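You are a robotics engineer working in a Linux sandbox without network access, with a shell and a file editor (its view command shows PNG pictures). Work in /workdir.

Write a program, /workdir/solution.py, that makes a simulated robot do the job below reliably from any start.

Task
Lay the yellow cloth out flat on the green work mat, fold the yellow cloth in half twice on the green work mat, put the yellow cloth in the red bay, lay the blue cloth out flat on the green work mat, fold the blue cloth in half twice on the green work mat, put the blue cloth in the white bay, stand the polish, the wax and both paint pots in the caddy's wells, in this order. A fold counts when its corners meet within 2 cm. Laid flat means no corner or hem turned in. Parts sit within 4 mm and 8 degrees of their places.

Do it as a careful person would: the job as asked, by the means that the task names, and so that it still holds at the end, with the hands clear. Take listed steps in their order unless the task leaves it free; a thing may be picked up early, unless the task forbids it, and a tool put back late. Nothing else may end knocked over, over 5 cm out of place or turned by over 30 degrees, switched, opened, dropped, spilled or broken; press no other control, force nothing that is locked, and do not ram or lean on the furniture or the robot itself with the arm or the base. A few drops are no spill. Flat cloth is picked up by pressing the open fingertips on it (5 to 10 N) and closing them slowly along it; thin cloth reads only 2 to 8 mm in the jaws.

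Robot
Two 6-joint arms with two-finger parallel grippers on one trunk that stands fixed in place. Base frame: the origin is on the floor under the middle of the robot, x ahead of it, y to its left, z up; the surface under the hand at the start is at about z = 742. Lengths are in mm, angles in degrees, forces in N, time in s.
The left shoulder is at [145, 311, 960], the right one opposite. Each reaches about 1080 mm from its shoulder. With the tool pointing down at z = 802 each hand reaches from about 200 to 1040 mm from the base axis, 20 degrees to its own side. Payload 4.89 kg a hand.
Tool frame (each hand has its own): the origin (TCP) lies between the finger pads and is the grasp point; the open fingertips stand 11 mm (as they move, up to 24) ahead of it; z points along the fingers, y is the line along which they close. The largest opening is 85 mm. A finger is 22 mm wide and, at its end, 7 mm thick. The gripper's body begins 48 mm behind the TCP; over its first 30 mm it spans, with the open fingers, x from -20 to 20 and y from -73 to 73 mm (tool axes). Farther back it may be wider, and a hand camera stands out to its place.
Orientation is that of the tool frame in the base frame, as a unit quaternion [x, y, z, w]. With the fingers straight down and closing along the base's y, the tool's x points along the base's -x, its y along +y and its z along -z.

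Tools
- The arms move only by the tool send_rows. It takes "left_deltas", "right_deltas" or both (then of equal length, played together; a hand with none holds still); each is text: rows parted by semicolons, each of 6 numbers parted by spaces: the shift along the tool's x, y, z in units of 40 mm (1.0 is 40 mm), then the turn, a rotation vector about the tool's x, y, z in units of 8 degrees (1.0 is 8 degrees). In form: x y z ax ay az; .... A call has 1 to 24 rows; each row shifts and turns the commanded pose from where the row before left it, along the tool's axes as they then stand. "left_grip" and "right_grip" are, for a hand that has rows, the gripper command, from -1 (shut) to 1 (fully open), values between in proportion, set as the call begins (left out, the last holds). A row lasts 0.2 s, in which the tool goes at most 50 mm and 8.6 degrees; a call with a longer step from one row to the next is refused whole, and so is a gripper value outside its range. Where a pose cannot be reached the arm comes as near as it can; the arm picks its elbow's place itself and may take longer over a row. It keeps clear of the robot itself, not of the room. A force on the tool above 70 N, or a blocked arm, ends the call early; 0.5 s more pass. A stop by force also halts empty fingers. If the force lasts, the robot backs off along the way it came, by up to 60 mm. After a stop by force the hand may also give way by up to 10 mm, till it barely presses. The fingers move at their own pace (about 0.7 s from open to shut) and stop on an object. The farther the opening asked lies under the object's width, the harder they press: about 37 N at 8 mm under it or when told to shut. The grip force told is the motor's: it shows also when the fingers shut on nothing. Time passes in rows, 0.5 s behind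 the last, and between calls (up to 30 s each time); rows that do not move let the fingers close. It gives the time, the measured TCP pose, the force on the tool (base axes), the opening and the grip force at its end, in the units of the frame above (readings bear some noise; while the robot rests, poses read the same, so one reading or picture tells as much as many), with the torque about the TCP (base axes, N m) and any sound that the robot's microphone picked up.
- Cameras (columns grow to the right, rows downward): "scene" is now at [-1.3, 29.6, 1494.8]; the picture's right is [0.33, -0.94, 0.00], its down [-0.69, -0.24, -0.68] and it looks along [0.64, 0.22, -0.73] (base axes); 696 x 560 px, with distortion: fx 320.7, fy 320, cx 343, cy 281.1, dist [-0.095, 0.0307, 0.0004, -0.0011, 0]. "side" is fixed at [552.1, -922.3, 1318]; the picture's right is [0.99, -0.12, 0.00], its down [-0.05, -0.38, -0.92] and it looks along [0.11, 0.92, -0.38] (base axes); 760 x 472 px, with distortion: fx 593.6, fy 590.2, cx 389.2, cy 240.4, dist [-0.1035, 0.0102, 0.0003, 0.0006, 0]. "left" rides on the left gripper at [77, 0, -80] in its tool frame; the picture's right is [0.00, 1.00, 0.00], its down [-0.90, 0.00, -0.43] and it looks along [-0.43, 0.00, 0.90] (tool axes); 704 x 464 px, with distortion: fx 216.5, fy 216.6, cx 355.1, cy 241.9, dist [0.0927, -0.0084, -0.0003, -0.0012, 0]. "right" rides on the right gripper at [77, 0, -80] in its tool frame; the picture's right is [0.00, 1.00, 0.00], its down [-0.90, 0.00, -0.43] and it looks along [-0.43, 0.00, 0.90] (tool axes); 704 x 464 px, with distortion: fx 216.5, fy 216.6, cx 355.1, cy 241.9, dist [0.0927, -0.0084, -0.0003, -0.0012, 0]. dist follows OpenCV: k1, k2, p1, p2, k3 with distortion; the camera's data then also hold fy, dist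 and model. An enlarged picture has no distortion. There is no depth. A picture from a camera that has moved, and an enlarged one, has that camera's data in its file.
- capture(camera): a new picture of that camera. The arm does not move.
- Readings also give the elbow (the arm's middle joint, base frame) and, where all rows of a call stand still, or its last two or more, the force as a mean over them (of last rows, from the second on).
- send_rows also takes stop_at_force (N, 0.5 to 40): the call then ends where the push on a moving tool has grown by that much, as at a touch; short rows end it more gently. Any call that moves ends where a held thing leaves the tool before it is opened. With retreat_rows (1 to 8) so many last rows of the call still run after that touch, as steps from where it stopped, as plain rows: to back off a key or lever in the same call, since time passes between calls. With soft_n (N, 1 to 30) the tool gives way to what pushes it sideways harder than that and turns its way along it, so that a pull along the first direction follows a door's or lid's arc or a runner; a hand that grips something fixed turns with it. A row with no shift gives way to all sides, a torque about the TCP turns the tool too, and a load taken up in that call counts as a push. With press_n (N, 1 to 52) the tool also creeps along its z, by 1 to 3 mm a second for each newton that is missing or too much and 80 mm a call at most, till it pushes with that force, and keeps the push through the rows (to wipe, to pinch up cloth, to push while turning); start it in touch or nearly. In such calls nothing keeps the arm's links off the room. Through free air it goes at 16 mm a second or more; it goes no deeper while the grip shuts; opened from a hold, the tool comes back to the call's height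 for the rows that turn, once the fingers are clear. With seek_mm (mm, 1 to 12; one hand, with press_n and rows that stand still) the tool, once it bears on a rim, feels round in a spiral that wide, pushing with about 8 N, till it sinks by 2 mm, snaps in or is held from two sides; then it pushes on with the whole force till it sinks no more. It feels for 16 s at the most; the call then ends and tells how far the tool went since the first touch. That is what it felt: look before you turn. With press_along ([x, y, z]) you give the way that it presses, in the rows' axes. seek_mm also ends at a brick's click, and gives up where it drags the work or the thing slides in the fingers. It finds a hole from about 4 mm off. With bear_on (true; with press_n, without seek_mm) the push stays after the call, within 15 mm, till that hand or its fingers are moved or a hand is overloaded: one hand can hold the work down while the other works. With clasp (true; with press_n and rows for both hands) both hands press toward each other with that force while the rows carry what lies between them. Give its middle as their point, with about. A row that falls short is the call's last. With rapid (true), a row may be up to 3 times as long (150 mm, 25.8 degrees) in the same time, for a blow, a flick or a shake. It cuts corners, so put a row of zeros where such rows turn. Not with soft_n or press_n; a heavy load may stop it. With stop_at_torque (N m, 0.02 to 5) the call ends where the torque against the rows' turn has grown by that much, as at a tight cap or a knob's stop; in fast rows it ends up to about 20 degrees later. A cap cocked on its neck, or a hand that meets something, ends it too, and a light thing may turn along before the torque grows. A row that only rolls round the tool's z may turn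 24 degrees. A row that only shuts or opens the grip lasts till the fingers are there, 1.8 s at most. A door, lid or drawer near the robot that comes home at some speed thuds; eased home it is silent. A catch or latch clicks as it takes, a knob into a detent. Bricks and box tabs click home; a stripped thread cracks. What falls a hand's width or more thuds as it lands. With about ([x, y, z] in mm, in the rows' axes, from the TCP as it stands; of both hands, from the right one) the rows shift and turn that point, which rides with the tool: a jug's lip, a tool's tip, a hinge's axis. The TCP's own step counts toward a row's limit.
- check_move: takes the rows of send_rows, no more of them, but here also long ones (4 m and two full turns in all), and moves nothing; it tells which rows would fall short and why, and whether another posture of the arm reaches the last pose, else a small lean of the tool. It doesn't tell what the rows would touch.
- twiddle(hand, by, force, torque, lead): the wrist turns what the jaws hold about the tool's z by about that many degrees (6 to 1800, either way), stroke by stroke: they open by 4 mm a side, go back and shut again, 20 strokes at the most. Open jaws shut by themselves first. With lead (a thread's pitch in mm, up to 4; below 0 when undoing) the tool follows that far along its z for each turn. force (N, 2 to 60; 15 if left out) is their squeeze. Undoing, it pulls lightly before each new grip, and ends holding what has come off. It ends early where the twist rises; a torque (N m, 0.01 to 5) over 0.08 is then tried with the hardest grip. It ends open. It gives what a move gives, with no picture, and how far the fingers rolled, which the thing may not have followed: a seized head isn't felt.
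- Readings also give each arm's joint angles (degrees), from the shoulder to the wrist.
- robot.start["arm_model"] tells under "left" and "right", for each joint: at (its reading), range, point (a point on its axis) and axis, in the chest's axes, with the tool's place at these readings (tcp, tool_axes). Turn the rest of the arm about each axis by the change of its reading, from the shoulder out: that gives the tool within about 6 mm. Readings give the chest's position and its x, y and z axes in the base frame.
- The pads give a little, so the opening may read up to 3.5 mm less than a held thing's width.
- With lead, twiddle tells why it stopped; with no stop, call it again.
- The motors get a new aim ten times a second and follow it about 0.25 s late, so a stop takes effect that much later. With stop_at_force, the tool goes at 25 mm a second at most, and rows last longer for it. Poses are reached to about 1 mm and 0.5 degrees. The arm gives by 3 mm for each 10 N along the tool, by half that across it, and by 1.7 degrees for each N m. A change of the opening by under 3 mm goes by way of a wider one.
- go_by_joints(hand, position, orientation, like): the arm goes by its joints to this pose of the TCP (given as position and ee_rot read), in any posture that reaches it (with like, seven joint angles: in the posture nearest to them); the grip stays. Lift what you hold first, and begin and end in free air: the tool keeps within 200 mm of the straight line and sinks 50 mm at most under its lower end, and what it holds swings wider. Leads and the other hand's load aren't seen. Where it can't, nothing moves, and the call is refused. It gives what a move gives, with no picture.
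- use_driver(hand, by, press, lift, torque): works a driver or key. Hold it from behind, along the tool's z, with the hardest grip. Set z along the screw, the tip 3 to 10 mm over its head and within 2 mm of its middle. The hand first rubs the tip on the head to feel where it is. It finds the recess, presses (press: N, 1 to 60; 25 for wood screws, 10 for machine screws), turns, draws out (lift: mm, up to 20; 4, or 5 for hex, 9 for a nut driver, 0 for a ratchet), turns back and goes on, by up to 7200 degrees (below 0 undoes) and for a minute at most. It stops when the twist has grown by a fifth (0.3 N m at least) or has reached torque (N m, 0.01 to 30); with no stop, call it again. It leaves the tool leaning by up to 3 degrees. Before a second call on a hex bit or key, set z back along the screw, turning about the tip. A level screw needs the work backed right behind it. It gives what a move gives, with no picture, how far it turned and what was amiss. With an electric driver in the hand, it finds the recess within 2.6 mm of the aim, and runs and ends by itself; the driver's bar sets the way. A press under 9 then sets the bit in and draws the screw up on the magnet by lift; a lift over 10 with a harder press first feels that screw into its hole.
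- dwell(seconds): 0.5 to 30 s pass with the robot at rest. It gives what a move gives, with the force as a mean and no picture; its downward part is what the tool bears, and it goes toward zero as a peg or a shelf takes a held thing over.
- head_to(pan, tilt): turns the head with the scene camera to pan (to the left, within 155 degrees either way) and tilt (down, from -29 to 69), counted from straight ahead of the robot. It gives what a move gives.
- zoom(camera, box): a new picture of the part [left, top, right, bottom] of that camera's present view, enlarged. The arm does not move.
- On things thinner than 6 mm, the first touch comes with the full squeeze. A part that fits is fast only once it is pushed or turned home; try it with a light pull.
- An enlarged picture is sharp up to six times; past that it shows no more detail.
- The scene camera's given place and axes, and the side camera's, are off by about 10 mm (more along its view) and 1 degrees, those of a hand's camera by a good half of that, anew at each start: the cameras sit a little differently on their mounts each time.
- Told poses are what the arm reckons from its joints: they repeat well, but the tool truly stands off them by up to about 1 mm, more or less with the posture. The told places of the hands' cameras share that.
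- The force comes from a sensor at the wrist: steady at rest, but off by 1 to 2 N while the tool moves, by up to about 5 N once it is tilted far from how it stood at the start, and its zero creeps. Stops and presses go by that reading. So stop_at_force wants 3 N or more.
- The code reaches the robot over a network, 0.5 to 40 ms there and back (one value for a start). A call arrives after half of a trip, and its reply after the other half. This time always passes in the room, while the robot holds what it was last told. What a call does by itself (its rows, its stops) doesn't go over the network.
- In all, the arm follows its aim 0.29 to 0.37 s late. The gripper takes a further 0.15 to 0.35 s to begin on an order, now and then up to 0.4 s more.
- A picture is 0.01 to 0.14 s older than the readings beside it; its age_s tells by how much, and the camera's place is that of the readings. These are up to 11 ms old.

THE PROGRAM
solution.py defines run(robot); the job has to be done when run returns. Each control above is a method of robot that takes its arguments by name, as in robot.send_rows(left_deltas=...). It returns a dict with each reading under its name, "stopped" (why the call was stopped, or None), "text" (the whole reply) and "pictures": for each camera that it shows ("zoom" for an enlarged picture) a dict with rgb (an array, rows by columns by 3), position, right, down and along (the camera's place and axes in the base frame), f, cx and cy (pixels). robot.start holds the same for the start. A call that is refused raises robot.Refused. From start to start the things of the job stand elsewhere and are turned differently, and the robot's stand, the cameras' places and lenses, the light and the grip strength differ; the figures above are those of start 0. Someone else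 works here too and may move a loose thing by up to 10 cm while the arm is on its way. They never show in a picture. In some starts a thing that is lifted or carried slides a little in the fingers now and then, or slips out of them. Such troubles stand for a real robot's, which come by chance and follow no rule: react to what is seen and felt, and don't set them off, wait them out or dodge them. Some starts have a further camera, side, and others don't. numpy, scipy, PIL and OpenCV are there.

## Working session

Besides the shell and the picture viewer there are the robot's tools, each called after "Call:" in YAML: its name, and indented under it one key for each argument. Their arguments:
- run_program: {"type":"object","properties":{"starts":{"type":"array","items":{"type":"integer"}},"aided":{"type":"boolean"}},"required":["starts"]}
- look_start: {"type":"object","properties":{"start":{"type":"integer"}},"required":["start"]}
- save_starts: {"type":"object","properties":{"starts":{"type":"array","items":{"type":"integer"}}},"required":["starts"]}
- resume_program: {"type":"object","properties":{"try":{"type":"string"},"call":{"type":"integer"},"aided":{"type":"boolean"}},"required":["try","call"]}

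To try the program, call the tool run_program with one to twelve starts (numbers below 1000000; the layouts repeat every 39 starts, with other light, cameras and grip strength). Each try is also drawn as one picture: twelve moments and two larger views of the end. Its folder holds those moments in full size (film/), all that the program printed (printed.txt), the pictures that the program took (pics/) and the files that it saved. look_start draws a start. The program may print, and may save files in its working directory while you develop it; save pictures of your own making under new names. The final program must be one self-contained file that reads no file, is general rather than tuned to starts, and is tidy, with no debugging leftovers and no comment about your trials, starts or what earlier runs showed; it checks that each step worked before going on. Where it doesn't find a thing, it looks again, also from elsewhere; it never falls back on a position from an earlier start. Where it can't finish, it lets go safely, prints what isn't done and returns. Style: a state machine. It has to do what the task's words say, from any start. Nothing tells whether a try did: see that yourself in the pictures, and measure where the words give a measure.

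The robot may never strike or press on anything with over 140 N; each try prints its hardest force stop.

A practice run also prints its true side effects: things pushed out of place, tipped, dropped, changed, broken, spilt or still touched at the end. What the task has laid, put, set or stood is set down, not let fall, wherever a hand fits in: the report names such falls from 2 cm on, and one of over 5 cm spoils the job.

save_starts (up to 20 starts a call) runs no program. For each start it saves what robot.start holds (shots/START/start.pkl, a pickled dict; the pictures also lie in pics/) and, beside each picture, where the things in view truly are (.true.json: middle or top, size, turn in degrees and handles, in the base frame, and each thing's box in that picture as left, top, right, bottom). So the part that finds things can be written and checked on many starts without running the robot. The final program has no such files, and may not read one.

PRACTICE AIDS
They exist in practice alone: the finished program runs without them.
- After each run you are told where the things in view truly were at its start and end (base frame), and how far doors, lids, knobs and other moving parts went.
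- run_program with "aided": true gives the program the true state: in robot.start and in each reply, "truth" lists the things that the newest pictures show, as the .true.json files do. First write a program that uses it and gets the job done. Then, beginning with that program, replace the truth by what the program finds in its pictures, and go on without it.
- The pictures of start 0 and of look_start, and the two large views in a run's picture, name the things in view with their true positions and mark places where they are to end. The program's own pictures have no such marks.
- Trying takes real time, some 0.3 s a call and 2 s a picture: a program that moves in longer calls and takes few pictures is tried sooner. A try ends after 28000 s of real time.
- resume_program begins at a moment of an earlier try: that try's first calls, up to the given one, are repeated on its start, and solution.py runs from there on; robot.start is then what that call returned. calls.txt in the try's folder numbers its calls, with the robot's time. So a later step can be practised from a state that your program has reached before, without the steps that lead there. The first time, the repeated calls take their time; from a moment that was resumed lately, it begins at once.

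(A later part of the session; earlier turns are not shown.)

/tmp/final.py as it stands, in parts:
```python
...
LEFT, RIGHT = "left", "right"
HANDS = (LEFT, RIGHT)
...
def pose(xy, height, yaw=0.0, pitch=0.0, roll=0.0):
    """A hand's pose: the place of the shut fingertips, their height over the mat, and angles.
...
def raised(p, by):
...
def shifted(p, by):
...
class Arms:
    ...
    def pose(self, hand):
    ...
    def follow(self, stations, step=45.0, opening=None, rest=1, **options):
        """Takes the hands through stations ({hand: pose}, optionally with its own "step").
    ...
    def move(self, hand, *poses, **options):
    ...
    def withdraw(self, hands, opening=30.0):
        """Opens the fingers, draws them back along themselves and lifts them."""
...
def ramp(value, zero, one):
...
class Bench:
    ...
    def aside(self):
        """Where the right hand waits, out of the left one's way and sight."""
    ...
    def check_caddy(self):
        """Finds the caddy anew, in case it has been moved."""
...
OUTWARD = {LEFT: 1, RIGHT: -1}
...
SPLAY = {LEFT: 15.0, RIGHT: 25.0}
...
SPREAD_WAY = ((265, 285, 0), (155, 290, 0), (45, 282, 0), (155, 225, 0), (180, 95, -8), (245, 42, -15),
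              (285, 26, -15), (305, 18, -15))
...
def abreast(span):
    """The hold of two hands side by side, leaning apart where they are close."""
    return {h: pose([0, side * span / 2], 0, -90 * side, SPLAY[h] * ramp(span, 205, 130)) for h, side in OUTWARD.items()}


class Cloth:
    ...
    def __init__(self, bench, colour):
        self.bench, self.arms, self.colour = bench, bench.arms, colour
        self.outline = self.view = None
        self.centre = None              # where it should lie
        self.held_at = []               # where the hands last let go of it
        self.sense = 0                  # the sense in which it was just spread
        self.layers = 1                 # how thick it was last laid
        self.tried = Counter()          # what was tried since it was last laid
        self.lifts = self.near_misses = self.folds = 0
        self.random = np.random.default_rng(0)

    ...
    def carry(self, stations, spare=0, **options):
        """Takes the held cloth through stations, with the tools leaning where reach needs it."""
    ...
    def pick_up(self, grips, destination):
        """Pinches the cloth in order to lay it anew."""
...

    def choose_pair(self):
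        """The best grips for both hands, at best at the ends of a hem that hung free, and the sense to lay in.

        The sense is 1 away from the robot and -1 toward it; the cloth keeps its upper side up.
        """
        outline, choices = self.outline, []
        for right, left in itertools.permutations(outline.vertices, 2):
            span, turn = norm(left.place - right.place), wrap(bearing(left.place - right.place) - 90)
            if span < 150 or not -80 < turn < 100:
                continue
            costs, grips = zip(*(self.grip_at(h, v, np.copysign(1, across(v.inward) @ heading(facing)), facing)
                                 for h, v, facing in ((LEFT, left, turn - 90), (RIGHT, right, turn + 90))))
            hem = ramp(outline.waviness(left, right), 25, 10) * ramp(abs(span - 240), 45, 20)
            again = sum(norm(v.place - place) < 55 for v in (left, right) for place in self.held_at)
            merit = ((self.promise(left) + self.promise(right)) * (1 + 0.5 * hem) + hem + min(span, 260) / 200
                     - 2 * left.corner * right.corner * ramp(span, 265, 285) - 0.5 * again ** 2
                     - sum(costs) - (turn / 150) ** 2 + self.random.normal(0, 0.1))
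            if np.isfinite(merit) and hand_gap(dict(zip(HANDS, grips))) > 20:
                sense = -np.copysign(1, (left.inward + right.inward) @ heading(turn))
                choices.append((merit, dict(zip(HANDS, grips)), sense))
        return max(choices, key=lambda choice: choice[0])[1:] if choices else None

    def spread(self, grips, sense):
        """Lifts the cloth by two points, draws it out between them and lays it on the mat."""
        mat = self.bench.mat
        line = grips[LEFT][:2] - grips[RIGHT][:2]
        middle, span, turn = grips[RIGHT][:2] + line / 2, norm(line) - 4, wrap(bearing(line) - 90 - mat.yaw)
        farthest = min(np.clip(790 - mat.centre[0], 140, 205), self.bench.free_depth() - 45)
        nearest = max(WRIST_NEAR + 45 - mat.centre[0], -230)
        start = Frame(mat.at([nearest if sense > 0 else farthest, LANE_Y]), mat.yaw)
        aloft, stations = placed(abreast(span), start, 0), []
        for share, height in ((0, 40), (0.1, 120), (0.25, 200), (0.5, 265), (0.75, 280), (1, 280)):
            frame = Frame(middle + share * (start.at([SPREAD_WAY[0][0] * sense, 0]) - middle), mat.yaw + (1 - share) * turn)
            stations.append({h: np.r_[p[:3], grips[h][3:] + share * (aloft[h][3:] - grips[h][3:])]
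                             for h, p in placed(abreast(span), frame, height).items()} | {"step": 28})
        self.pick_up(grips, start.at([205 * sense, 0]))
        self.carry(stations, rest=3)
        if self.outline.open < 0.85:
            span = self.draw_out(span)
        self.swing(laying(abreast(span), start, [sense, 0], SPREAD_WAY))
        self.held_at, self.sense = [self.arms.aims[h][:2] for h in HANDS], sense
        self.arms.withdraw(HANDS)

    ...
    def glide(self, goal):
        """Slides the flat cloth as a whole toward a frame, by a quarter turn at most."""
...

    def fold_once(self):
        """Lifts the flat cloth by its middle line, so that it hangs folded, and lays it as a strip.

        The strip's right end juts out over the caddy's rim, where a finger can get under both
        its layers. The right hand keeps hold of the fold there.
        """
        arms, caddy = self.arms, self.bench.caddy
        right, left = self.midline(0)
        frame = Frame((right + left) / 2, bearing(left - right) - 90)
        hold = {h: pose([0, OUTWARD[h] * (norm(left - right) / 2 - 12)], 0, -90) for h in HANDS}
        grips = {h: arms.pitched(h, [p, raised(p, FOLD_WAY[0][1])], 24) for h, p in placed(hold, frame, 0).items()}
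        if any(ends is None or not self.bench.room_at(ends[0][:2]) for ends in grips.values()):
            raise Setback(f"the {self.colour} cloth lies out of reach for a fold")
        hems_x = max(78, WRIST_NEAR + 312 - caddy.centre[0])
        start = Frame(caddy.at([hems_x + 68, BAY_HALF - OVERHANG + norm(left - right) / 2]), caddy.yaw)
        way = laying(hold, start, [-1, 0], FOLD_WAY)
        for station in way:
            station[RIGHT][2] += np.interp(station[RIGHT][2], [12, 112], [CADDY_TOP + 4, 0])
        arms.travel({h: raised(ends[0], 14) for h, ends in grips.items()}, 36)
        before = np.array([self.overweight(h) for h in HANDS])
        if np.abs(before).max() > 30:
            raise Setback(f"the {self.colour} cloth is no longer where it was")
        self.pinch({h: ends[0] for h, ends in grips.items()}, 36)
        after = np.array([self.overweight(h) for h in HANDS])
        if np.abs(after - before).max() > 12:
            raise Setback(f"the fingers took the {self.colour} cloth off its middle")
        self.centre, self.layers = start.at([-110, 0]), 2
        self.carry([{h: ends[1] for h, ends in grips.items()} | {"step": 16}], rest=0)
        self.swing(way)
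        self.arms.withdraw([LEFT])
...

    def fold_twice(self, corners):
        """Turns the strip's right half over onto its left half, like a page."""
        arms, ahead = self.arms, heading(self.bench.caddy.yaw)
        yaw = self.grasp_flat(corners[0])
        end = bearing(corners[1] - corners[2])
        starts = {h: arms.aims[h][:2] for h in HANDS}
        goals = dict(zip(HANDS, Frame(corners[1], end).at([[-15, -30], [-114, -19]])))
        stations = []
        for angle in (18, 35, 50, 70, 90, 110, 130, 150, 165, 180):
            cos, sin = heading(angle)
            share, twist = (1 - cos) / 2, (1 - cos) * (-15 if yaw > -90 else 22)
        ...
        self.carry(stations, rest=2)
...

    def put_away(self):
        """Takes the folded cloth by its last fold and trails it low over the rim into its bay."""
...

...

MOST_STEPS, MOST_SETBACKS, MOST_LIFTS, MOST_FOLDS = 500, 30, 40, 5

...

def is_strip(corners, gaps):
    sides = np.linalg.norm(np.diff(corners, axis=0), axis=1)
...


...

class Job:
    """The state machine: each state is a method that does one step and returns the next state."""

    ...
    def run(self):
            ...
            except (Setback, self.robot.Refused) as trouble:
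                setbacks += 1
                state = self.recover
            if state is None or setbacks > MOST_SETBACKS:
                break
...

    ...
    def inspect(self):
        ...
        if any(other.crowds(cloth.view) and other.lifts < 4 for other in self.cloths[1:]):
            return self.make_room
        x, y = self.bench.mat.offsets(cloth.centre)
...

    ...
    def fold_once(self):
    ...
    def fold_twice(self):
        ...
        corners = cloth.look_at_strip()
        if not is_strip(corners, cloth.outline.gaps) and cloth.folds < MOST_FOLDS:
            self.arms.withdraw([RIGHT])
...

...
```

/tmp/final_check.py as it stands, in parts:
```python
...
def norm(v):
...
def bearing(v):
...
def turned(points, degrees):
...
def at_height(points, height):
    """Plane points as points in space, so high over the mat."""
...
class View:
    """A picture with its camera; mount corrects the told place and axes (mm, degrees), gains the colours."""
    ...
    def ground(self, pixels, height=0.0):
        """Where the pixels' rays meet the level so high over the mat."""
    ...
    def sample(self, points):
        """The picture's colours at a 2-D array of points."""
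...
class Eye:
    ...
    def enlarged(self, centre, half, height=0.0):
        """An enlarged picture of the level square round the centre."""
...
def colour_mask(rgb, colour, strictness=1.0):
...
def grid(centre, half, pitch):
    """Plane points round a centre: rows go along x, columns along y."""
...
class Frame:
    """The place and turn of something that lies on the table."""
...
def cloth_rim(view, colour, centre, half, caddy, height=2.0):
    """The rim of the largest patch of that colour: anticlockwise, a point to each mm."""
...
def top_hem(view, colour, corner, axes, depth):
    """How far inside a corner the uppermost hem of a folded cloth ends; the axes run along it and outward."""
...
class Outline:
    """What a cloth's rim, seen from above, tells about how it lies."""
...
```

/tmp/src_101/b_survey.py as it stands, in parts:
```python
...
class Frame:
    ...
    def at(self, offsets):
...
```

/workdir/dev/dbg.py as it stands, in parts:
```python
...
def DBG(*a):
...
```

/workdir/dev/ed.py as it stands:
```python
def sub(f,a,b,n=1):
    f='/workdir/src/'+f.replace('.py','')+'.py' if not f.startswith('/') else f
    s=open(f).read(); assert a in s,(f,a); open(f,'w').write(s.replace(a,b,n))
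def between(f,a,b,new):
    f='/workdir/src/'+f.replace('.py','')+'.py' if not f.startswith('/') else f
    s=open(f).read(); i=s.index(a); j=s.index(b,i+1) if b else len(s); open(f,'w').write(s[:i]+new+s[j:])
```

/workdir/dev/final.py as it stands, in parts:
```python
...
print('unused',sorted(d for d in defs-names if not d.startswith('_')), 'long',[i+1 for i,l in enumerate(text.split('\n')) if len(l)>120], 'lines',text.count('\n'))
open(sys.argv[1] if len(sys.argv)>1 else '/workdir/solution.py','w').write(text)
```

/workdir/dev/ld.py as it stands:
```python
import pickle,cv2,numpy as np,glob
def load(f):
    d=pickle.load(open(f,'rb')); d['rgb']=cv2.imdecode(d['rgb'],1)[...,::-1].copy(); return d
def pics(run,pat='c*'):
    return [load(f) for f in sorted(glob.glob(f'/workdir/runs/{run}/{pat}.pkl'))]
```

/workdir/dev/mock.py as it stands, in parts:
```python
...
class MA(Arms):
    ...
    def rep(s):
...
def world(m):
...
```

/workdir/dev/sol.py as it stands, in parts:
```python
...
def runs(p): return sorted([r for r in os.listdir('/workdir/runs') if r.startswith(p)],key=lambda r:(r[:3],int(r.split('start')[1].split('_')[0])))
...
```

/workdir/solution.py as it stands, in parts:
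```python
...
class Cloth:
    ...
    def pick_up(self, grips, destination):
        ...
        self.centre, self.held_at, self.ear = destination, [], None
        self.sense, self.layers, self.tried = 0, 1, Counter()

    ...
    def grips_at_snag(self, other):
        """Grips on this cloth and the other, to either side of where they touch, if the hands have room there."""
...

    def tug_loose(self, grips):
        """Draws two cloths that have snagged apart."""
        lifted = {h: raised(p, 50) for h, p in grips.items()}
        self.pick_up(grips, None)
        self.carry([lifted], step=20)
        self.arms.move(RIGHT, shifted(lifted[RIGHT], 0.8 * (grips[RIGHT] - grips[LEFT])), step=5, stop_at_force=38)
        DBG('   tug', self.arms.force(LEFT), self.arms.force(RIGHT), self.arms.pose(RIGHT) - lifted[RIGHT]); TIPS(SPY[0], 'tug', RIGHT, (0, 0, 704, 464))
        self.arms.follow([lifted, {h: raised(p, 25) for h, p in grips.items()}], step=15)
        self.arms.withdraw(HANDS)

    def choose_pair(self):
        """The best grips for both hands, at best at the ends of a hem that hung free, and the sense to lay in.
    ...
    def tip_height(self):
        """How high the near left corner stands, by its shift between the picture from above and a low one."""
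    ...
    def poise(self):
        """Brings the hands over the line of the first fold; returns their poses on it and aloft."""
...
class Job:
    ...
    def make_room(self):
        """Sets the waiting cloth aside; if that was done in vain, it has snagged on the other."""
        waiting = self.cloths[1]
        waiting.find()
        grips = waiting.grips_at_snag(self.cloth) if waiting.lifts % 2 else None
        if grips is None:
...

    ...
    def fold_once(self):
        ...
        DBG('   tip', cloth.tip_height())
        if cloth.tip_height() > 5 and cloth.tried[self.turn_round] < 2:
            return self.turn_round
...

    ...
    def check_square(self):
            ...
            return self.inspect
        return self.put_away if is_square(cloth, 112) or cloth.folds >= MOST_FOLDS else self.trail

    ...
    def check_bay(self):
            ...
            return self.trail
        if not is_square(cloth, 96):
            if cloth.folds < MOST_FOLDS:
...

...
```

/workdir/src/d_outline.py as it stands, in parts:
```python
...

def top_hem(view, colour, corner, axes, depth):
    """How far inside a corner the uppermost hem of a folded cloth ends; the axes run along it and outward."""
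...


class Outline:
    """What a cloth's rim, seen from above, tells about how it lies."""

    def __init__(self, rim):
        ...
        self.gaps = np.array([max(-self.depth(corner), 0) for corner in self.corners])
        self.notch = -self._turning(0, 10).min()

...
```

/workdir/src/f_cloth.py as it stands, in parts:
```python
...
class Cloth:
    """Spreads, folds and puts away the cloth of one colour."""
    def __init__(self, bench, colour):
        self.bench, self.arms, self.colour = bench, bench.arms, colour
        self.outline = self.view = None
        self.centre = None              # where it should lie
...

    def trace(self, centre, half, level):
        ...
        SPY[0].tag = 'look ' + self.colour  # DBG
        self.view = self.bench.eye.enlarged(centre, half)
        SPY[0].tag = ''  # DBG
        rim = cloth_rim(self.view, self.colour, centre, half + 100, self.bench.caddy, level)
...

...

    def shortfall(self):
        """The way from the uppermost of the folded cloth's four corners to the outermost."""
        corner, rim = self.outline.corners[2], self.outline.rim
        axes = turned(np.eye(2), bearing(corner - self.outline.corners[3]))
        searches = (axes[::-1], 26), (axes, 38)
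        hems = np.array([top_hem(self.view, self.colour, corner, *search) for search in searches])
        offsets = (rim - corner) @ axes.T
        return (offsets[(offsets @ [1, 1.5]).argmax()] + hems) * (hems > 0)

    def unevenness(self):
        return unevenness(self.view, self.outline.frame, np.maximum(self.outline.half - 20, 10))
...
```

View /tmp/m.png

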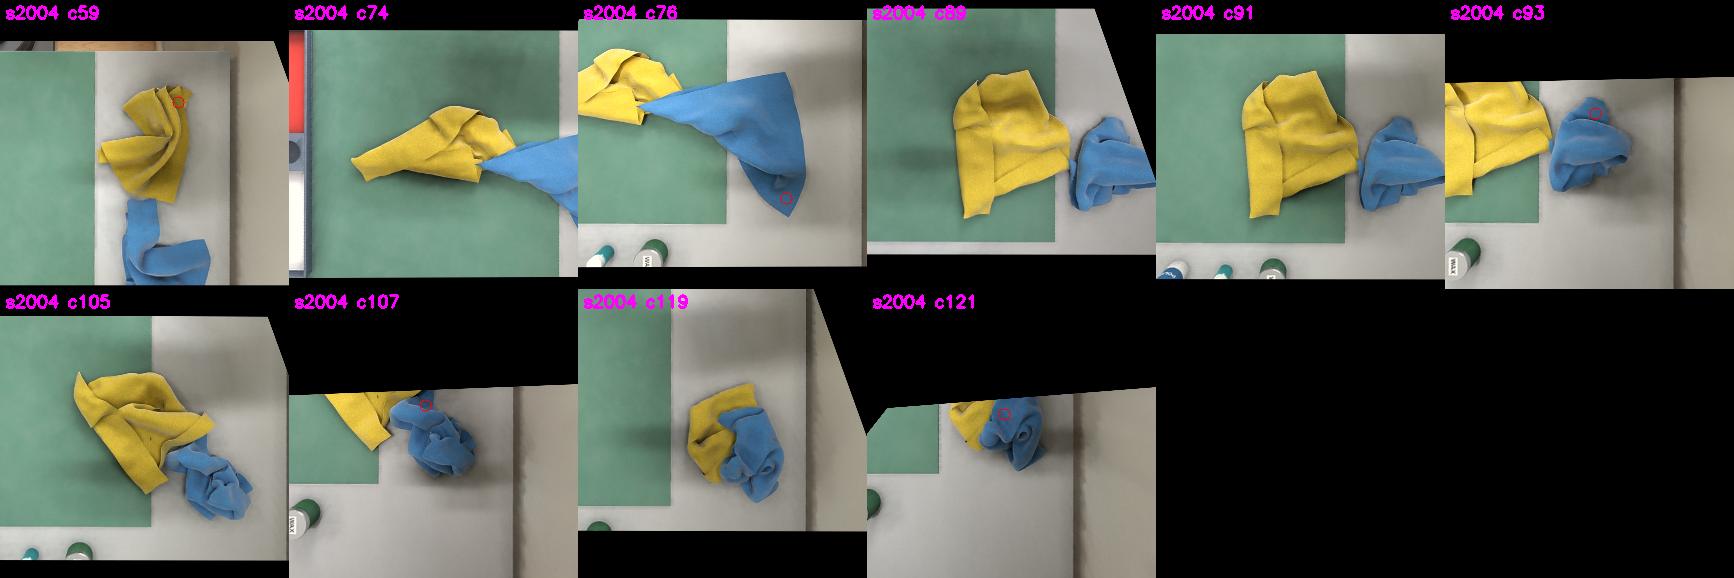

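```bash
cd /workdir; cp -r src /tmp/src_102; cat > /tmp/ed3.py <<'EOF'
exec(open('/workdir/dev/ed.py').read())
F='f_cloth'; J='g_job'; O='d_outline'
between(O,"def top_hem","class Outline",'''def top_hem(view, colour, corner, axes, level):
    """How far inside a corner the uppermost hem of a folded cloth ends; the axes run along it and outward."""
    points, lines = grid([-51, -21], (45, 19), 0.25)[::2], []
    for slope in np.linspace(-0.24, 0.24, 49):
        top = view.sample(at_height(corner + (points + slope * points[..., :1] * [0, 1]) @ axes, level))
        fine, broad = (gaussian_filter1d(np.log(top.sum(axis=-1) + 10), width, order=1) for width in (2, 7))
        edges = (fine - broad) * cv2.erode(colour_mask(top, colour, 0.7).astype(np.uint8), np.ones((1, 25)))
        parts = np.abs([part.mean(axis=0) for part in np.array_split(edges * (points[..., 1] > -34), 5)])
        lines.append(np.median(maximum_filter1d(parts, 5), axis=0))
    contrast = np.max(lines, axis=0)
    hems = (contrast > 0.0055) & (contrast == maximum_filter1d(contrast, 33))
    CON.append([(round(-float(a)), round(float(1e3 * b), 1)) for a, b in zip(points[0, :, 1], contrast * (contrast == maximum_filter1d(contrast, 33))) if b > 0.004])  # DBG
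    return -min(points[0, hems, 1], default=0.0)
CON = []  # DBG


''')
sub(O,'''        self.notch =''','''        self.skew = norm(self.corners[3] - self.corners[1]) - norm(self.corners[2] - self.corners[0])
        self.notch =''')
between(F,"    def shortfall","    def unevenness",'''    def shortfall(self):
        """The way from the uppermost of the folded cloth's far left corners to the outermost."""
        corner, rim = self.outline.corners[2], self.outline.rim
        axes = turned(np.eye(2), bearing(corner - self.outline.corners[3]))
        hems = np.array([top_hem(self.view, self.colour, corner, order, self.level) for order in (axes[::-1], axes)])
        offsets = (rim - corner) @ axes.T
        return offsets[(offsets @ [1, 1.5]).argmax()] + hems

''')
sub(F,'''        self.view = self.bench.eye.enlarged(centre, half)
''','''        self.view, self.level = self.bench.eye.enlarged(centre, half), level
''')
sub(F,"self.outline = self.view = None","self.outline = self.view = self.level = None")
EOF
python3 /tmp/ed3.py; cat dev/sol.py | head -20; cat > /tmp/h2.py <<'EOF'
exec(open('/workdir/dev/sol.py').read())
import re
from multiprocessing import Pool
cv2.setNumThreads(1)
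def one(r):
    out=[]
    if not os.path.exists(f'/workdir/runs/{r}/state.pk'): return out
    st=pickle.load(open(f'/workdir/runs/{r}/state.pk','rb')); K=Frame(st[3],st[4]); lc=-99
    for l in open(f'/workdir/runs/{r}/log.txt'):
        if re.search('check_bay >|check_square >| strip ',l):
            c=int(l[1:].split()[0]); skip=c-lc<9; lc=c
            if skip: continue
            k='bay' if 'bay' in l else 'str' if 'strip' in l else 'mat'
            d=load(f'/workdir/runs/{r}/c{c:04d}_zoom.pkl'); col='blue' if 'blue' in d['tag'] else 'yellow'; t=d['truth'].get(col+' cloth'); v=View(d,st[0])
            C=Cloth.__new__(Cloth); C.level=dict(bay=10,mat=6,str=4)[k]
            rim=cloth_rim(v,col,v.ground(v.size/2),220,K,C.level)
            if rim is None: continue
            C.view=v; C.colour=col; C.outline=o=Outline(rim)
            if o.open>.35 and k!='str': continue
            f=Frame(o.corners[2],bearing(o.corners[2]-o.corners[3])); w=C.shortfall()
            u=unevenness(v,Frame(f.at([-22,-60]),f.yaw),(14,52)) if k=='str' else C.unevenness()
            out.append(dict(r=r,c=c,k=k,w=w,con=CON[-2:],u=u,sides=o.sides,gaps=o.gaps,P=t and np.array(t['own_corners'])))
    return out
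with Pool(2) as p: R=sum(p.map(one,[r for p in sys.argv[1].split(',') for r in runs(p)],1),[])
pickle.dump(R,open('/tmp/h2.pk','wb'))
EOF
cat > /tmp/h3.py <<'EOF'
import pickle,numpy as np,sys
R=pickle.load(open('/tmp/h2.pk','rb')); E={(e['r'],e['cs']):e for e in pickle.load(open('/tmp/ev.pk','rb'))}
END={'2000 530':25,'2000 753':12,'2001 226':18,'2001 382':11,'2002 256':11,'2003 362':14,'2003 581':14,'2005 659':28,'2006 354':24,'2006 633':10,'2008 612':15,'2008 757':17,'2009 502':16,'2009 696':11,'2010 255':11,'2010 664':10,'2011 726':14}
for k in sys.argv[1].split(','):
  L=[e for e in R if e['k']==k]; n=0
  for e in sorted(L,key=lambda e:-np.linalg.norm(e['w'])):
    P=e['P']; name=f"{e['r'][9:]} {e['c']}"; t=END.get(name,'?') if P is None else round(np.linalg.norm(P[:,None]-P,axis=-1).max())
    if k=='str' and P is not None: x=E[e['r'],e['c']]; S=x['S'][x['o']]; t=(S[3]-S[2]).round().astype(int).tolist()
    if np.linalg.norm(e['w'])<float(sys.argv[2]) and e['u']<.06 and not (isinstance(t,int) and t>19): n+=1; continue
    print(k,name,'T',t,'w',e['w'].round().astype(int).tolist(),round(np.linalg.norm(e['w'])),'u',round(100*e['u']),'g',round(e['gaps'][2]),'s',round(e['sides'][2]),str(e['con']).replace(' ','').replace('),(',' '))
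  print(k,n,'others')
EOF
time python3 /tmp/h2.py 102,101,093; python3 /tmp/h3.py mat,bay 11;  python3 /tmp/h3.py str 7
```

```text
import glob,sys
sys.path.insert(0,'/workdir/dev')
exec(''.join(open(f).read() for f in sorted(glob.glob('/workdir/src/*.py'))))
from ld import *
from montage import montage
import os,pickle,json,time
np.set_printoptions(suppress=True, precision=1, linewidth=200)
def runs(p): return sorted([r for r in os.listdir('/workdir/runs') if r.startswith(p)],key=lambda r:(r[:3],int(r.split('start')[1].split('_')[0])))
def truth0(n):
    T={};pots=[]
    for f in glob.glob(f'/workdir/shots/{n%39}/pics/*.true.json'):
        J=json.load(open(f)); J=J if isinstance(J,list) else J.get('things',J)
        for t in J:
            T[t['name']]=t
            if t['name']=='paint pot' and t['centre'] not in [p['centre'] for p in pots]: pots.append(t)
    T['pots']=pots
    return T
def draw_outline(view,colour,centre,half=230,truth=None,scale=1.0,height=2.0):
    g=grid(centre,half,1/scale); im=np.clip(view.sample(at_height(g,height))[...,::-1],0,255).astype(np.uint8).copy()
    P=lambda q:(int(round((q[1]-g[0,0,1])*scale)),int(round((q[0]-g[0,0,0])*scale)))
mat 2011 491 T ? w [-21, 16] 27 u 5 g 17 s 138 [[(23,5.0 23,5.0 3,26.9 3,26.9 3,26.9 2,26.9 2,26.9)],[(19,11.9 19,11.9 10,6.7 3,6.2 3,6.2 2,6.2 2,6.2)]]
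mat 1002 467 T 27 w [-5, 21] 21 u 5 g 7 s 130 [[(3,42.1 3,42.1 2,42.1 2,42.1 2,42.1)],[(23,5.6 9,22.2 4,23.4)]]
mat 1023 460 T 26 w [-14, 13] 19 u 4 g 15 s 137 [[(19,4.0 3,76.7 3,76.7 3,76.7 2,76.7 2,76.7)],[(16,20.5 16,20.5 16,20.5 15,20.5 3,13.1 3,13.1)]]
mat 2002 848 T ? w [-2, 16] 16 u 4 g 6 s 126 [[(23,5.2 3,44.8 3,44.8 3,44.8 2,44.8 2,44.8)],[(19,11.6 3,4.2 3,4.2 2,4.2 2,4.2 2,4.2)]]
mat 1004 369 T 29 w [15, 4] 16 u 16 g 1 s 125 [[(18,47.7 18,47.7 17,47.7 3,29.5 3,29.5 3,29.5 2,29.5 2,29.5)],[(3,6.6 3,6.6 2,6.6 2,6.6 2,6.6)]]
mat 1013 205 T 18 w [-2, 15] 15 u 3 g 4 s 136 [[(3,100.7 3,100.7 2,100.7 2,100.7 2,100.7)],[(16,11.6 15,11.6 4,12.4 3,12.4 3,12.4)]]
mat 2008 448 T ? w [6, 13] 15 u 3 g 4 s 131 [[(11,11.9 11,11.9 3,35.6 3,35.6 2,35.6 2,35.6 2,35.6)],[(14,7.8 9,7.5 3,22.1 3,22.1 2,22.1 2,22.1 2,22.1)]]
mat 2005 181 T ? w [-6, 13] 14 u 4 g 8 s 133 [[(3,162.5 3,162.5 2,162.5 2,162.5)],[(14,47.6 14,47.6 14,47.6 3,57.7 3,57.7 2,57.7 2,57.7 2,57.7)]]
mat 2005 834 T ? w [-1, 14] 14 u 3 g 5 s 130 [[(3,47.8 3,47.8 2,47.8 2,47.8)],[(16,47.8 16,47.8 16,47.8 3,26.5 3,26.5)]]
mat 1009 356 T 17 w [-6, 13] 14 u 3 g 9 s 137 [[(3,88.0 3,88.0 2,88.0 2,88.0)],[(16,13.4 16,13.4 15,13.4 10,15.9 3,8.9 3,8.9 2,8.9 2,8.9 2,8.9)]]
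mat 2008 330 T ? w [-1, 14] 14 u 3 g 13 s 137 [[(29,4.2 13,19.7 3,70.6 3,70.6 2,70.6 2,70.6 2,70.6)],[(16,9.3 3,17.7 3,17.7 2,17.7 2,17.7 2,17.7)]]
mat 2006 453 T ? w [1, 14] 14 u 3 g 1 s 125 [[(3,23.0 3,23.0 3,23.0 2,23.0 2,23.0)],[(13,13.5 12,13.5 12,13.5 3,16.5)]]
mat 1025 164 T 17 w [13, 3] 13 u 5 g 1 s 128 [[(14,59.6 14,59.6 14,59.6)],[(3,8.7 3,8.7 2,8.7 2,8.7 2,8.7)]]
mat 2011 210 T ? w [-5, 12] 13 u 3 g 6 s 128 [[(3,52.0 3,52.0 3,52.0 2,52.0 2,52.0)],[(13,7.2 3,7.1 3,7.1 3,7.1 2,7.1)]]
mat 2006 170 T ? w [-2, 12] 13 u 3 g 6 s 130 [[(4,88.7 3,88.7 3,88.7 3,88.7 2,88.7)],[(15,12.5 15,12.5 15,12.5 14,12.5 3,6.4 3,6.4)]]
mat 2005 635 T ? w [-5, 11] 12 u 4 g 9 s 130 [[(3,80.3 3,80.3 2,80.3 2,80.3 2,80.3)],[(14,30.3 14,30.3 14,30.3 14,30.3 13,30.3)]]
mat 2002 232 T ? w [-10, 7] 12 u 4 g 7 s 132 [[(3,114.0 3,114.0 2,114.0 2,114.0 2,114.0)],[(6,17.3 6,17.3)]]
mat 2008 733 T ? w [2, 12] 12 u 4 g 7 s 130 [[(25,4.0 9,23.7 3,63.5 3,63.5 2,63.5 2,63.5 2,63.5)],[(13,21.5 3,8.5 3,8.5 2,8.5)]]
mat 1013 337 T 13 w [-2, 11] 11 u 4 g 5 s 133 [[(3,48.0 3,48.0 3,48.0)],[(13,6.0 13,6.0 3,15.5 3,15.5 2,15.5 2,15.5 2,15.5)]]
mat 1004 170 T 16 w [1, 11] 11 u 4 g 3 s 133 [[(3,99.0 3,99.0 2,99.0 2,99.0 2,99.0)],[(14,7.2 3,18.8 3,18.8 2,18.8 2,18.8 2,18.8)]]
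mat 1005 354 T 20 w [-4, 8] 9 u 3 g 7 s 140 [[(3,76.5 3,76.5 2,76.5 2,76.5 2,76.5)],[(11,7.1 11,7.1 10,7.1 10,7.1 10,7.1 3,26.8 3,26.8 2,26.8)]]
mat 2000 194 T ? w [6, 5] 8 u 6 g 11 s 142 [[(26,5.3 16,10.7 3,46.0 3,46.0 2,46.0 2,46.0 2,46.0)],[(11,8.6 11,8.6 10,8.6 3,35.2 3,35.2 2,35.2 2,35.2 2,35.2)]]
mat 1018 254 T 24 w [4, 1] 4 u 3 g 2 s 131 [[(3,147.7 3,147.7 2,147.7 2,147.7 2,147.7)],[(3,22.5 3,22.5 2,22.5 2,22.5 2,22.5)]]
mat 1014 153 T 27 w [-1, 3] 3 u 3 g 3 s 128 [[(3,62.5 3,62.5 2,62.5 2,62.5 2,62.5)],[(3,7.1 3,7.1)]]
mat 2009 340 T ? w [3, -2] 3 u 17 g 4 s 124 [[(3,44.8 3,44.8 3,44.8 2,44.8 2,44.8)],[(3,7.2 3,7.2 2,7.2 2,7.2 2,7.2)]]
mat 1026 386 T 21 w [1, -2] 2 u 3 g 6 s 136 [[(3,80.1 3,80.1 3,80.1 2,80.1 2,80.1)],[(3,14.8 3,14.8 2,14.8 2,14.8 2,14.8)]]
mat 2011 836 T ? w [2, 1] 2 u 9 g 3 s 125 [[(24,4.9 24,4.9 23,4.9 23,4.9 3,18.9)],[(3,12.9 3,12.9 2,12.9 2,12.9)]]
mat 2007 690 T ? w [0, 2] 2 u 14 g 3 s 130 [[(3,67.3 3,67.3 3,67.3 2,67.3 2,67.3)],[(3,18.0 3,18.0 2,18.0 2,18.0 2,18.0)]]
mat 51 others
bay 1008 385 T 30 w [-14, 28] 31 u 3 g 14 s 137 [[],[(28,14.9 28,14.9 28,14.9 28,14.9)]]
bay 1009 379 T 32 w [-21, 22] 30 u 4 g 15 s 146 [[],[(26,6.7 10,8.0)]]
bay 2006 477 T ? w [-8, 24] 25 u 5 g 7 s 130 [[],[(24,14.4 4,9.1 3,9.1 3,9.1 3,9.1 2,9.1)]]
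bay 2005 659 T 28 w [-15, 19] 24 u 4 g 9 s 132 [[],[(20,13.7 19,13.7 3,4.2 3,4.2 3,4.2 2,4.2 2,4.2)]]
bay 1018 412 T 29 w [-5, 24] 24 u 6 g 11 s 137 [[(6,5.8 6,5.8 6,5.8 6,5.8 5,5.8)],[(25,16.0 25,16.0 24,16.0 24,16.0 5,4.4)]]
bay 1013 230 T 25 w [-8, 22] 23 u 4 g 6 s 136 [[],[(23,8.5 22,8.5 22,8.5 3,21.6 3,21.6 2,21.6 2,21.6)]]
bay 1013 360 T 22 w [-4, 22] 22 u 4 g 4 s 130 [[(9,5.3 8,5.3 8,5.3 8,5.3 3,5.3 3,5.3 3,5.3 2,5.3)],[(23,14.6 23,14.6 23,14.6 22,14.6 22,14.6 3,23.4)]]
bay 1004 193 T 23 w [0, 22] 22 u 4 g 4 s 130 [[(3,6.3 2,6.3 2,6.3 2,6.3)],[(25,6.3 24,6.3 3,4.4 3,4.4 2,4.4 2,4.4)]]
bay 1034 313 T 20 w [-1, 17] 17 u 4 g 4 s 129 [[(3,8.2 3,8.2 3,8.2 2,8.2 2,8.2)],[(18,19.7 3,13.1 3,13.1 2,13.1)]]
bay 2001 226 T 18 w [4, 16] 17 u 4 g 0 s 124 [[(4,9.6)],[(16,12.5 3,9.8 3,9.8 2,9.8)]]
bay 1038 376 T 21 w [2, 16] 16 u 3 g 2 s 131 [[(3,28.8 3,28.8 3,28.8)],[(17,20.0 4,10.6 3,10.6 3,10.6 3,10.6 2,10.6)]]
bay 1023 348 T 18 w [-2, 15] 15 u 7 g 2 s 125 [[],[(15,11.6 4,7.4)]]
bay 1010 168 T 18 w [-6, 13] 14 u 4 g 6 s 131 [[],[(14,6.9 6,4.6)]]
bay 2008 757 T 17 w [-7, 12] 14 u 4 g 9 s 131 [[(3,53.7 3,53.7 2,53.7 2,53.7 2,53.7)],[(13,33.1 13,33.1)]]
bay 1006 265 T 20 w [-11, 6] 13 u 4 g 9 s 140 [[],[(6,5.8)]]
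bay 2006 354 T 24 w [-8, 5] 10 u 4 g 7 s 127 [[(3,4.1 3,4.1 2,4.1 2,4.1 2,4.1)],[(7,37.7 7,37.7 6,37.7 6,37.7 6,37.7)]]
bay 2000 530 T 25 w [-5, 2] 5 u 5 g 4 s 128 [[(3,4.8 3,4.8 3,4.8 2,4.8 2,4.8)],[(3,7.8 2,7.8 2,7.8)]]
bay 1015 206 T 7 w [-3, -3] 5 u 8 g 5 s 127 [[(10,4.3 10,4.3)],[]]
bay 2009 502 T 16 w [-2, 4] 5 u 6 g 5 s 127 [[(3,18.1 3,18.1)],[(5,14.8)]]
bay 2006 633 T 10 w [1, 1] 2 u 7 g 3 s 129 [[(3,14.5 3,14.5 2,14.5 2,14.5 2,14.5)],[(4,11.8 3,11.8)]]
bay 2010 255 T 11 w [-2, 0] 2 u 8 g 4 s 127 [[(3,9.5 3,9.5 3,9.5 2,9.5)],[]]
bay 2009 696 T 11 w [1, 1] 1 u 6 g 1 s 130 [[(31,4.6 31,4.6 30,4.6 3,11.2 3,11.2 2,11.2 2,11.2 2,11.2)],[]]
bay 34 others
str 1006 142 T [29, -1, -5] w [28, 2] 28 u 28 g 1 s 143 [[(29,51.1 3,38.0 3,38.0 2,38.0 2,38.0 2,38.0)],[(3,27.6 3,27.6 2,27.6 2,27.6 2,27.6)]]
str 2000 494 T ? w [28, 2] 28 u 38 g 4 s 127 [[(33,5.8 33,5.8 32,5.8 11,81.9 11,81.9 11,81.9 10,81.9)],[(3,23.2 3,23.2 2,23.2 2,23.2 2,23.2)]]
str 1003 151 T [28, -5, -6] w [26, -2] 26 u 23 g 6 s 143 [[(28,67.4 3,8.9 3,8.9 2,8.9 2,8.9 2,8.9)],[(3,6.5 3,6.5 3,6.5 2,6.5 2,6.5)]]
str 1035 306 T [1, 2, 0] w [25, 1] 25 u 6 g 2 s 126 [[(26,7.7 26,7.7 21,6.2 3,75.6 3,75.6)],[(3,29.3 3,29.3 2,29.3 2,29.3)]]
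str 1001 148 T [25, -9, -7] w [22, -9] 24 u 22 g 13 s 142 [[(27,57.5 27,57.5 3,67.4 3,67.4 2,67.4 2,67.4 2,67.4)],[(14,4.6 14,4.6 3,22.5 3,22.5 2,22.5 2,22.5 2,22.5)]]
str 1010 442 T [26, 1, -10] w [24, 0] 24 u 24 g 3 s 139 [[(25,46.0 3,6.3 3,6.3 3,6.3 2,6.3 2,6.3)],[(3,19.4 3,19.4 2,19.4 2,19.4 2,19.4)]]
str 1035 224 T [25, -10, 0] w [23, 2] 23 u 30 g 11 s 141 [[(26,51.4 26,51.4 26,51.4 25,51.4 25,51.4 3,19.7 3,19.7 2,19.7 2,19.7 2,19.7)],[(12,5.8 3,12.9 2,12.9 2,12.9 2,12.9)]]
str 1035 437 T [28, -5, -13] w [22, -9] 23 u 16 g 13 s 140 [[(26,49.5 25,49.5 25,49.5 25,49.5 3,7.7 3,7.7 2,7.7 2,7.7)],[(3,7.6 3,7.6 2,7.6 2,7.6 2,7.6)]]
str 1034 278 T [12, 2, -1] w [12, 10] 16 u 26 g 2 s 128 [[(14,71.5 14,71.5 14,71.5 3,154.3 3,154.3 2,154.3 2,154.3 2,154.3)],[(11,5.7 3,26.1 3,26.1 2,26.1 2,26.1 2,26.1)]]
str 2001 188 T ? w [0, 13] 13 u 9 g 2 s 132 [[(3,109.5 3,109.5 2,109.5 2,109.5)],[(12,18.4 12,18.4 12,18.4 12,18.4 12,18.4 3,15.1 3,15.1)]]
str 2006 316 T ? w [1, 10] 10 u 9 g 2 s 126 [[(3,76.2 3,76.2 2,76.2 2,76.2 2,76.2)],[(10,33.8 10,33.8 10,33.8 10,33.8 10,33.8 2,12.1 2,12.1)]]
str 2007 677 T ? w [8, 5] 10 u 4 g 5 s 127 [[(12,8.4 3,93.5 3,93.5 2,93.5 2,93.5 2,93.5)],[(8,7.3 8,7.3 3,35.2 3,35.2 2,35.2 2,35.2 2,35.2)]]
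str 1009 343 T [8, 3, 1] w [9, 2] 9 u 31 g 1 s 127 [[(10,46.0 10,46.0)],[(3,6.9 3,6.9 2,6.9 2,6.9 2,6.9)]]
str 2010 359 T ? w [3, 8] 8 u 3 g 1 s 125 [[(3,27.2 3,27.2 2,27.2 2,27.2)],[(8,8.6 8,8.6 8,8.6 8,8.6)]]
str 1023 446 T [-11, -20, -13] w [7, 3] 8 u 4 g 2 s 127 [[(10,12.8 4,38.7)],[(3,32.3 3,32.3 2,32.3 2,32.3 2,32.3)]]
str 1013 192 T [0, 9, -6] w [-2, 7] 7 u 4 g 4 s 131 [[(3,103.9 3,103.9 2,103.9 2,103.9 2,103.9)],[(7,14.4 3,13.2)]]
str 2006 440 T ? w [-1, 5] 5 u 11 g 6 s 130 [[(3,35.8 3,35.8 2,35.8 2,35.8 2,35.8)],[(9,19.8 8,19.8 8,19.8)]]
str 2010 217 T ? w [3, 3] 4 u 11 g 0 s 129 [[(3,142.4 3,142.4 2,142.4 2,142.4 2,142.4)],[(4,18.3 3,18.3 3,18.3 3,18.3 2,18.3)]]
str 1012 177 T [9, -13, 0] w [1, 3] 3 u 9 g 7 s 124 [[(10,28.0 10,28.0 3,24.3 3,24.3 2,24.3 2,24.3 2,24.3)],[(3,11.5 3,11.5 2,11.5 2,11.5 2,11.5)]]
str 1023 309 T [0, -9, -10] w [1, 3] 3 u 28 g 2 s 128 [[(3,67.9 3,67.9 3,67.9 2,67.9 2,67.9)],[(3,13.2 3,13.2 2,13.2 2,13.2 2,13.2)]]
str 65 others
real	1m2.638s
user	2m0.168s
sys	0m1.364s
```

```bash
cd /workdir; cat > /tmp/ed4.py <<'EOF'
exec(open('/workdir/dev/ed.py').read())
F='f_cloth'; J='g_job'; O='d_outline'
between(O,"    CON.append","    return -min(points","")
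sub(O,"CON = []  # DBG\n","")
sub(J,"MOST_STEPS, MOST_SETBACKS, MOST_LIFTS, MOST_FOLDS = 500, 30, 40, 5","MOST_SECONDS = 2060\nMOST_STEPS, MOST_SETBACKS, MOST_LIFTS, MOST_FOLDS = 700, 30, 50, 7")
between(J,"def is_strip","class Job",'''def is_strip(cloth, corners):
    """Whether both layers lie flat on one another, at the end that the second fold will cover."""
    sides = np.linalg.norm(np.diff(corners, axis=0), axis=1)
    end = Frame(corners[1], bearing(corners[1] - corners[2]))
    return ((np.abs(sides - [248, 127.5]) < [16, 9.5]).all() and cloth.outline.gaps[1:3].max() < 14
            and unevenness(cloth.view, Frame(end.at([-22, -60]), end.yaw), (14, 52)) < 0.2
            and cloth.shortfall()[1] < 9.3)


def is_square(cloth, shortest, misfit):
    """Whether the layers lie on one another: none sticks out, and no hem shows far inside the rim."""
    outline = cloth.outline
    DBG('   shortfall', cloth.shortfall())
    return (shortest < outline.sides.min() and outline.sides.max() < 139.5 and (outline.gaps[:3] < [14, 14, 11]).all()
            and cloth.unevenness() < 0.085 and norm(cloth.shortfall()) < misfit)


''')
sub(J,"is_square(cloth, 112)","is_square(cloth, 112, 13.5)")
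sub(J,"is_square(cloth, 96)","is_square(cloth, 96, 15.5)")
sub(J,"is_strip(corners, cloth.outline.gaps)","is_strip(cloth, corners)")
between(J,"    def fold_once","    def fold_twice",'''    def fold_once(self):
        """The cloth is first turned round if its skew would leave the inner layers short at the
        corner, or if a corner that stands up would be tucked under in the lowest layer."""
        cloth = self.cloth
        if cloth.outline.skew > 3 + cloth.turns and cloth.turns < 3:
            return self.turn_round
        if cloth.tried[self.fold_once] == 1:
            self.bench.check_caddy()
        grips = cloth.poise()
        DBG('   tip', cloth.tip_height())
        if cloth.tip_height() > 5 and cloth.turns < 5:
            return self.turn_round
        cloth.fold_once(grips)
        return self.fold_twice

    def turn_round(self):
        cloth, home = self.cloth, self.cloth.home()
        cloth.tried, cloth.turns = Counter(), cloth.turns + 1
        cloth.glide(Frame(home.centre, home.yaw - 90))
        return self.inspect

''')
sub(F,'''        self.tried = Counter()          # what was tried since it was last laid
''','''        self.turns = 0                  # how often it was turned round since
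        self.tried = Counter()          # what was tried since it was last laid or turned
''')
sub(F,"self.sense, self.layers, self.tried = 0, 1, Counter()","self.sense, self.layers, self.turns, self.tried = 0, 1, 0, Counter()")
sub(J,'''"""Sets the waiting cloth aside; if that was done in vain, it has snagged on the other."""''','''"""Frees the waiting cloth, if it has snagged on the other, and sets it aside."""''')
sub(J,"if waiting.lifts % 2 else None","if waiting.lifts % 4 < 3 else None")
between(F,"    def tug_loose","    def choose_pair",'''    def tug_loose(self, grips):
        """Draws two cloths that have snagged apart; if they hold, it slackens them before letting go."""
        arms, lifted = self.arms, {h: raised(p, 40) for h, p in grips.items()}
        self.pick_up(grips, self.centre)
        self.carry([lifted], step=20)
        if arms.move(RIGHT, shifted(lifted[RIGHT], grips[RIGHT] - grips[LEFT]), step=5, stop_at_force=38):
            arms.follow([lifted], step=15)
        arms.follow([{h: raised(arms.aims[h], -22) for h in HANDS}], step=15)
        arms.withdraw(HANDS)

''')
sub(J,'''                setbacks += 1
''','''                print(f"Setback in {state.__name__}: {trouble}")
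                setbacks += 1
''')
sub(J,"if state is None or setbacks > MOST_SETBACKS:",'if state is None or setbacks > MOST_SETBACKS or self.arms.readings["time_s"] > MOST_SECONDS:')
sub(F,"    return {h: pose([0, side * span / 2], 0, -90 * side, SPLAY[h] * ramp(span, 205, 130)) for h, side in OUTWARD.items()}","    close = ramp(span, 205, 130)\n    return {h: pose([0, side * span / 2], 0, -90 * side, SPLAY[h] * close) for h, side in OUTWARD.items()}")
sub(F,'''            frame = Frame(middle + share * (start.at([SPREAD_WAY[0][0] * sense, 0]) - middle), mat.yaw + (1 - share) * turn)
''','''            frame = Frame(middle + share * (start.at([SPREAD_WAY[0][0] * sense, 0]) - middle),
                          mat.yaw + (1 - share) * turn)
''')
EOF
python3 /tmp/ed4.py; python3 dev/final.py; python3 -m pyflakes solution.py; cat > /tmp/t8.py <<'EOF'
exec(open('/workdir/dev/mock.py').read())
keep=dict(globals()); exec(open('/workdir/solution.py').read()); 
for k in ('Arms','Bench','Setback','Slipped'): globals()[k]=keep[k]
def job(s,m):
    r=f'/workdir/runs/102_start{s}'; st=pickle.load(open(r+'/state.pk','rb'))
    A,B=world(m); B.caddy=Frame(st[3],st[4]); B.mat=Frame(st[1],st[2]); B.check_caddy=lambda:None
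    J=Job.__new__(Job); J.arms=A; J.bench=B; J.flaws=[]; J.cloths=[Cloth(B,'yellow'),Cloth(B,'blue')]
    class E:
        c=0
        def enlarged(e,*a): return View(load(f'{r}/c{e.c:04d}_zoom.pkl'),st[0])
        def whole(e): return View(load(f'{r}/c{e.c:04d}_left.pkl'),st[0])
    B.eye=E(); return J
def step(J,c,name):
    J.bench.eye.c=c; t=time.time(); n=getattr(J,name)(); print('  ',c,name,'->',n and n.__name__,'skew',round(J.cloth.outline.skew) if J.cloth.outline else '',round(time.time()-t,1),J.arms.rep() if name in('turn_round','make_room') else '')
for s,m,cs in ((2006,(490,195),(292,296,316,329,354)),(2003,(490,295),(302,306,326,339,362)),(2003,(490,295),(118,122,145,158,362)),(2000,(590,195),(472,474,494,507,530)),(2005,(490,95),(598,602,622,635,659)),(2009,(590,195),(128,132,151,164,188))):
    print(s); J=job(s,m); C=J.cloth; C.centre=C.home().centre; C.overweight=lambda h:0; C.tried[J.stretch]=2
    step(J,cs[0],'inspect'); step(J,cs[1],'fold_once')
    if C.layers==1: step(J,cs[0],'turn_round'); C.turns=3; step(J,cs[1],'fold_once')
    step(J,cs[2],'fold_twice'); C.centre=J.bench.caddy.at([30,250]); step(J,cs[3],'check_square'); step(J,cs[3],'put_away'); step(J,cs[4],'check_bay')
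J=job(2004,(540,145)); J.cloth.lifts=1; J.cloth.centre=J.bench.mat.at([0,100]); step(J,74,'inspect'); J.cloths[1].set_aside=lambda:print('ASIDE'); step(J,76,'make_room'); print(J.cloths[1].grips_at_snag(J.cloth),J.arms.aims)
EOF
python3 /tmp/t8.py
```

```text
unused [] long [] lines 1829
2006
   292 inspect -> fold_once skew 6 0.3 
   296 fold_once -> turn_round skew 6 0.0 
   292 turn_round -> inspect skew 6 0.2 n64 gap 14 bad [0, 0] st [564, 712] wx 430
   296 fold_once -> fold_twice skew 6 0.1 
   316 fold_twice -> inspect skew -6 0.9 
   329 check_square -> put_away skew 3 0.9 
   329 put_away -> check_bay skew 3 0.0 
   354 check_bay -> inspect skew  0.7 
2003
   302 inspect -> fold_once skew -9 0.2 
   306 fold_once -> fold_twice skew -9 0.0 
   326 fold_twice -> check_square skew -5 0.7 
   339 check_square -> put_away skew 1 0.7 
   339 put_away -> check_bay skew 1 0.0 
   362 check_bay -> inspect skew  0.8 
2003
   118 inspect -> fold_once skew -4 0.2 
   122 fold_once -> fold_twice skew -4 0.1 
   145 fold_twice -> check_square skew -2 0.8 
   158 check_square -> put_away skew -2 0.8 
   158 put_away -> check_bay skew -2 0.0 
   362 check_bay -> inspect skew  0.7 
2000
   472 inspect -> fold_once skew -4 0.2 
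   474 fold_once -> fold_twice skew -4 0.1 
   494 fold_twice -> inspect skew -12 0.1 
   507 check_square -> put_away skew -1 0.8 
   507 put_away -> check_bay skew -1 0.0 
   530 check_bay -> inspect skew  0.8 
2005
   598 inspect -> fold_once skew 10 0.2 
   602 fold_once -> turn_round skew 10 0.0 
   598 turn_round -> inspect skew 10 0.2 n64 gap 31 bad [0, 0] st [591, 652] wx 430
   602 fold_once -> fold_twice skew 10 0.1 
   622 fold_twice -> check_square skew -16 0.8 
   635 check_square -> put_away skew 1 0.8 
   635 put_away -> check_bay skew 1 0.0 
   659 check_bay -> trail skew -7 0.8 
2009
   128 inspect -> fold_once skew -14 0.2 
   132 fold_once -> fold_twice skew -14 0.1 
   151 fold_twice -> check_square skew -13 0.9 
   164 check_square -> put_away skew 2 0.9 
   164 put_away -> check_bay skew 2 0.0 
   188 check_bay -> inspect skew  0.8 
   74 inspect -> make_room skew 47 0.2 
   76 make_room -> inspect skew 47 0.2 n96 gap 76 bad [0, 0] st [617, 675] wx 430
{'left': array([569.7, 402.7,   0. , -96. ,   7.7,   0. ]), 'right': array([552.3, 237.3,   0. ,  84. ,  12.9,   0. ])} {'left': array([570.1, 406.7,  72.7, -96. ,   7.7,   0. ]), 'right': array([534.2,  65.3,  72.2,  84. ,  12.9,   0. ])}
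python3.13: No module named pyflakes
```

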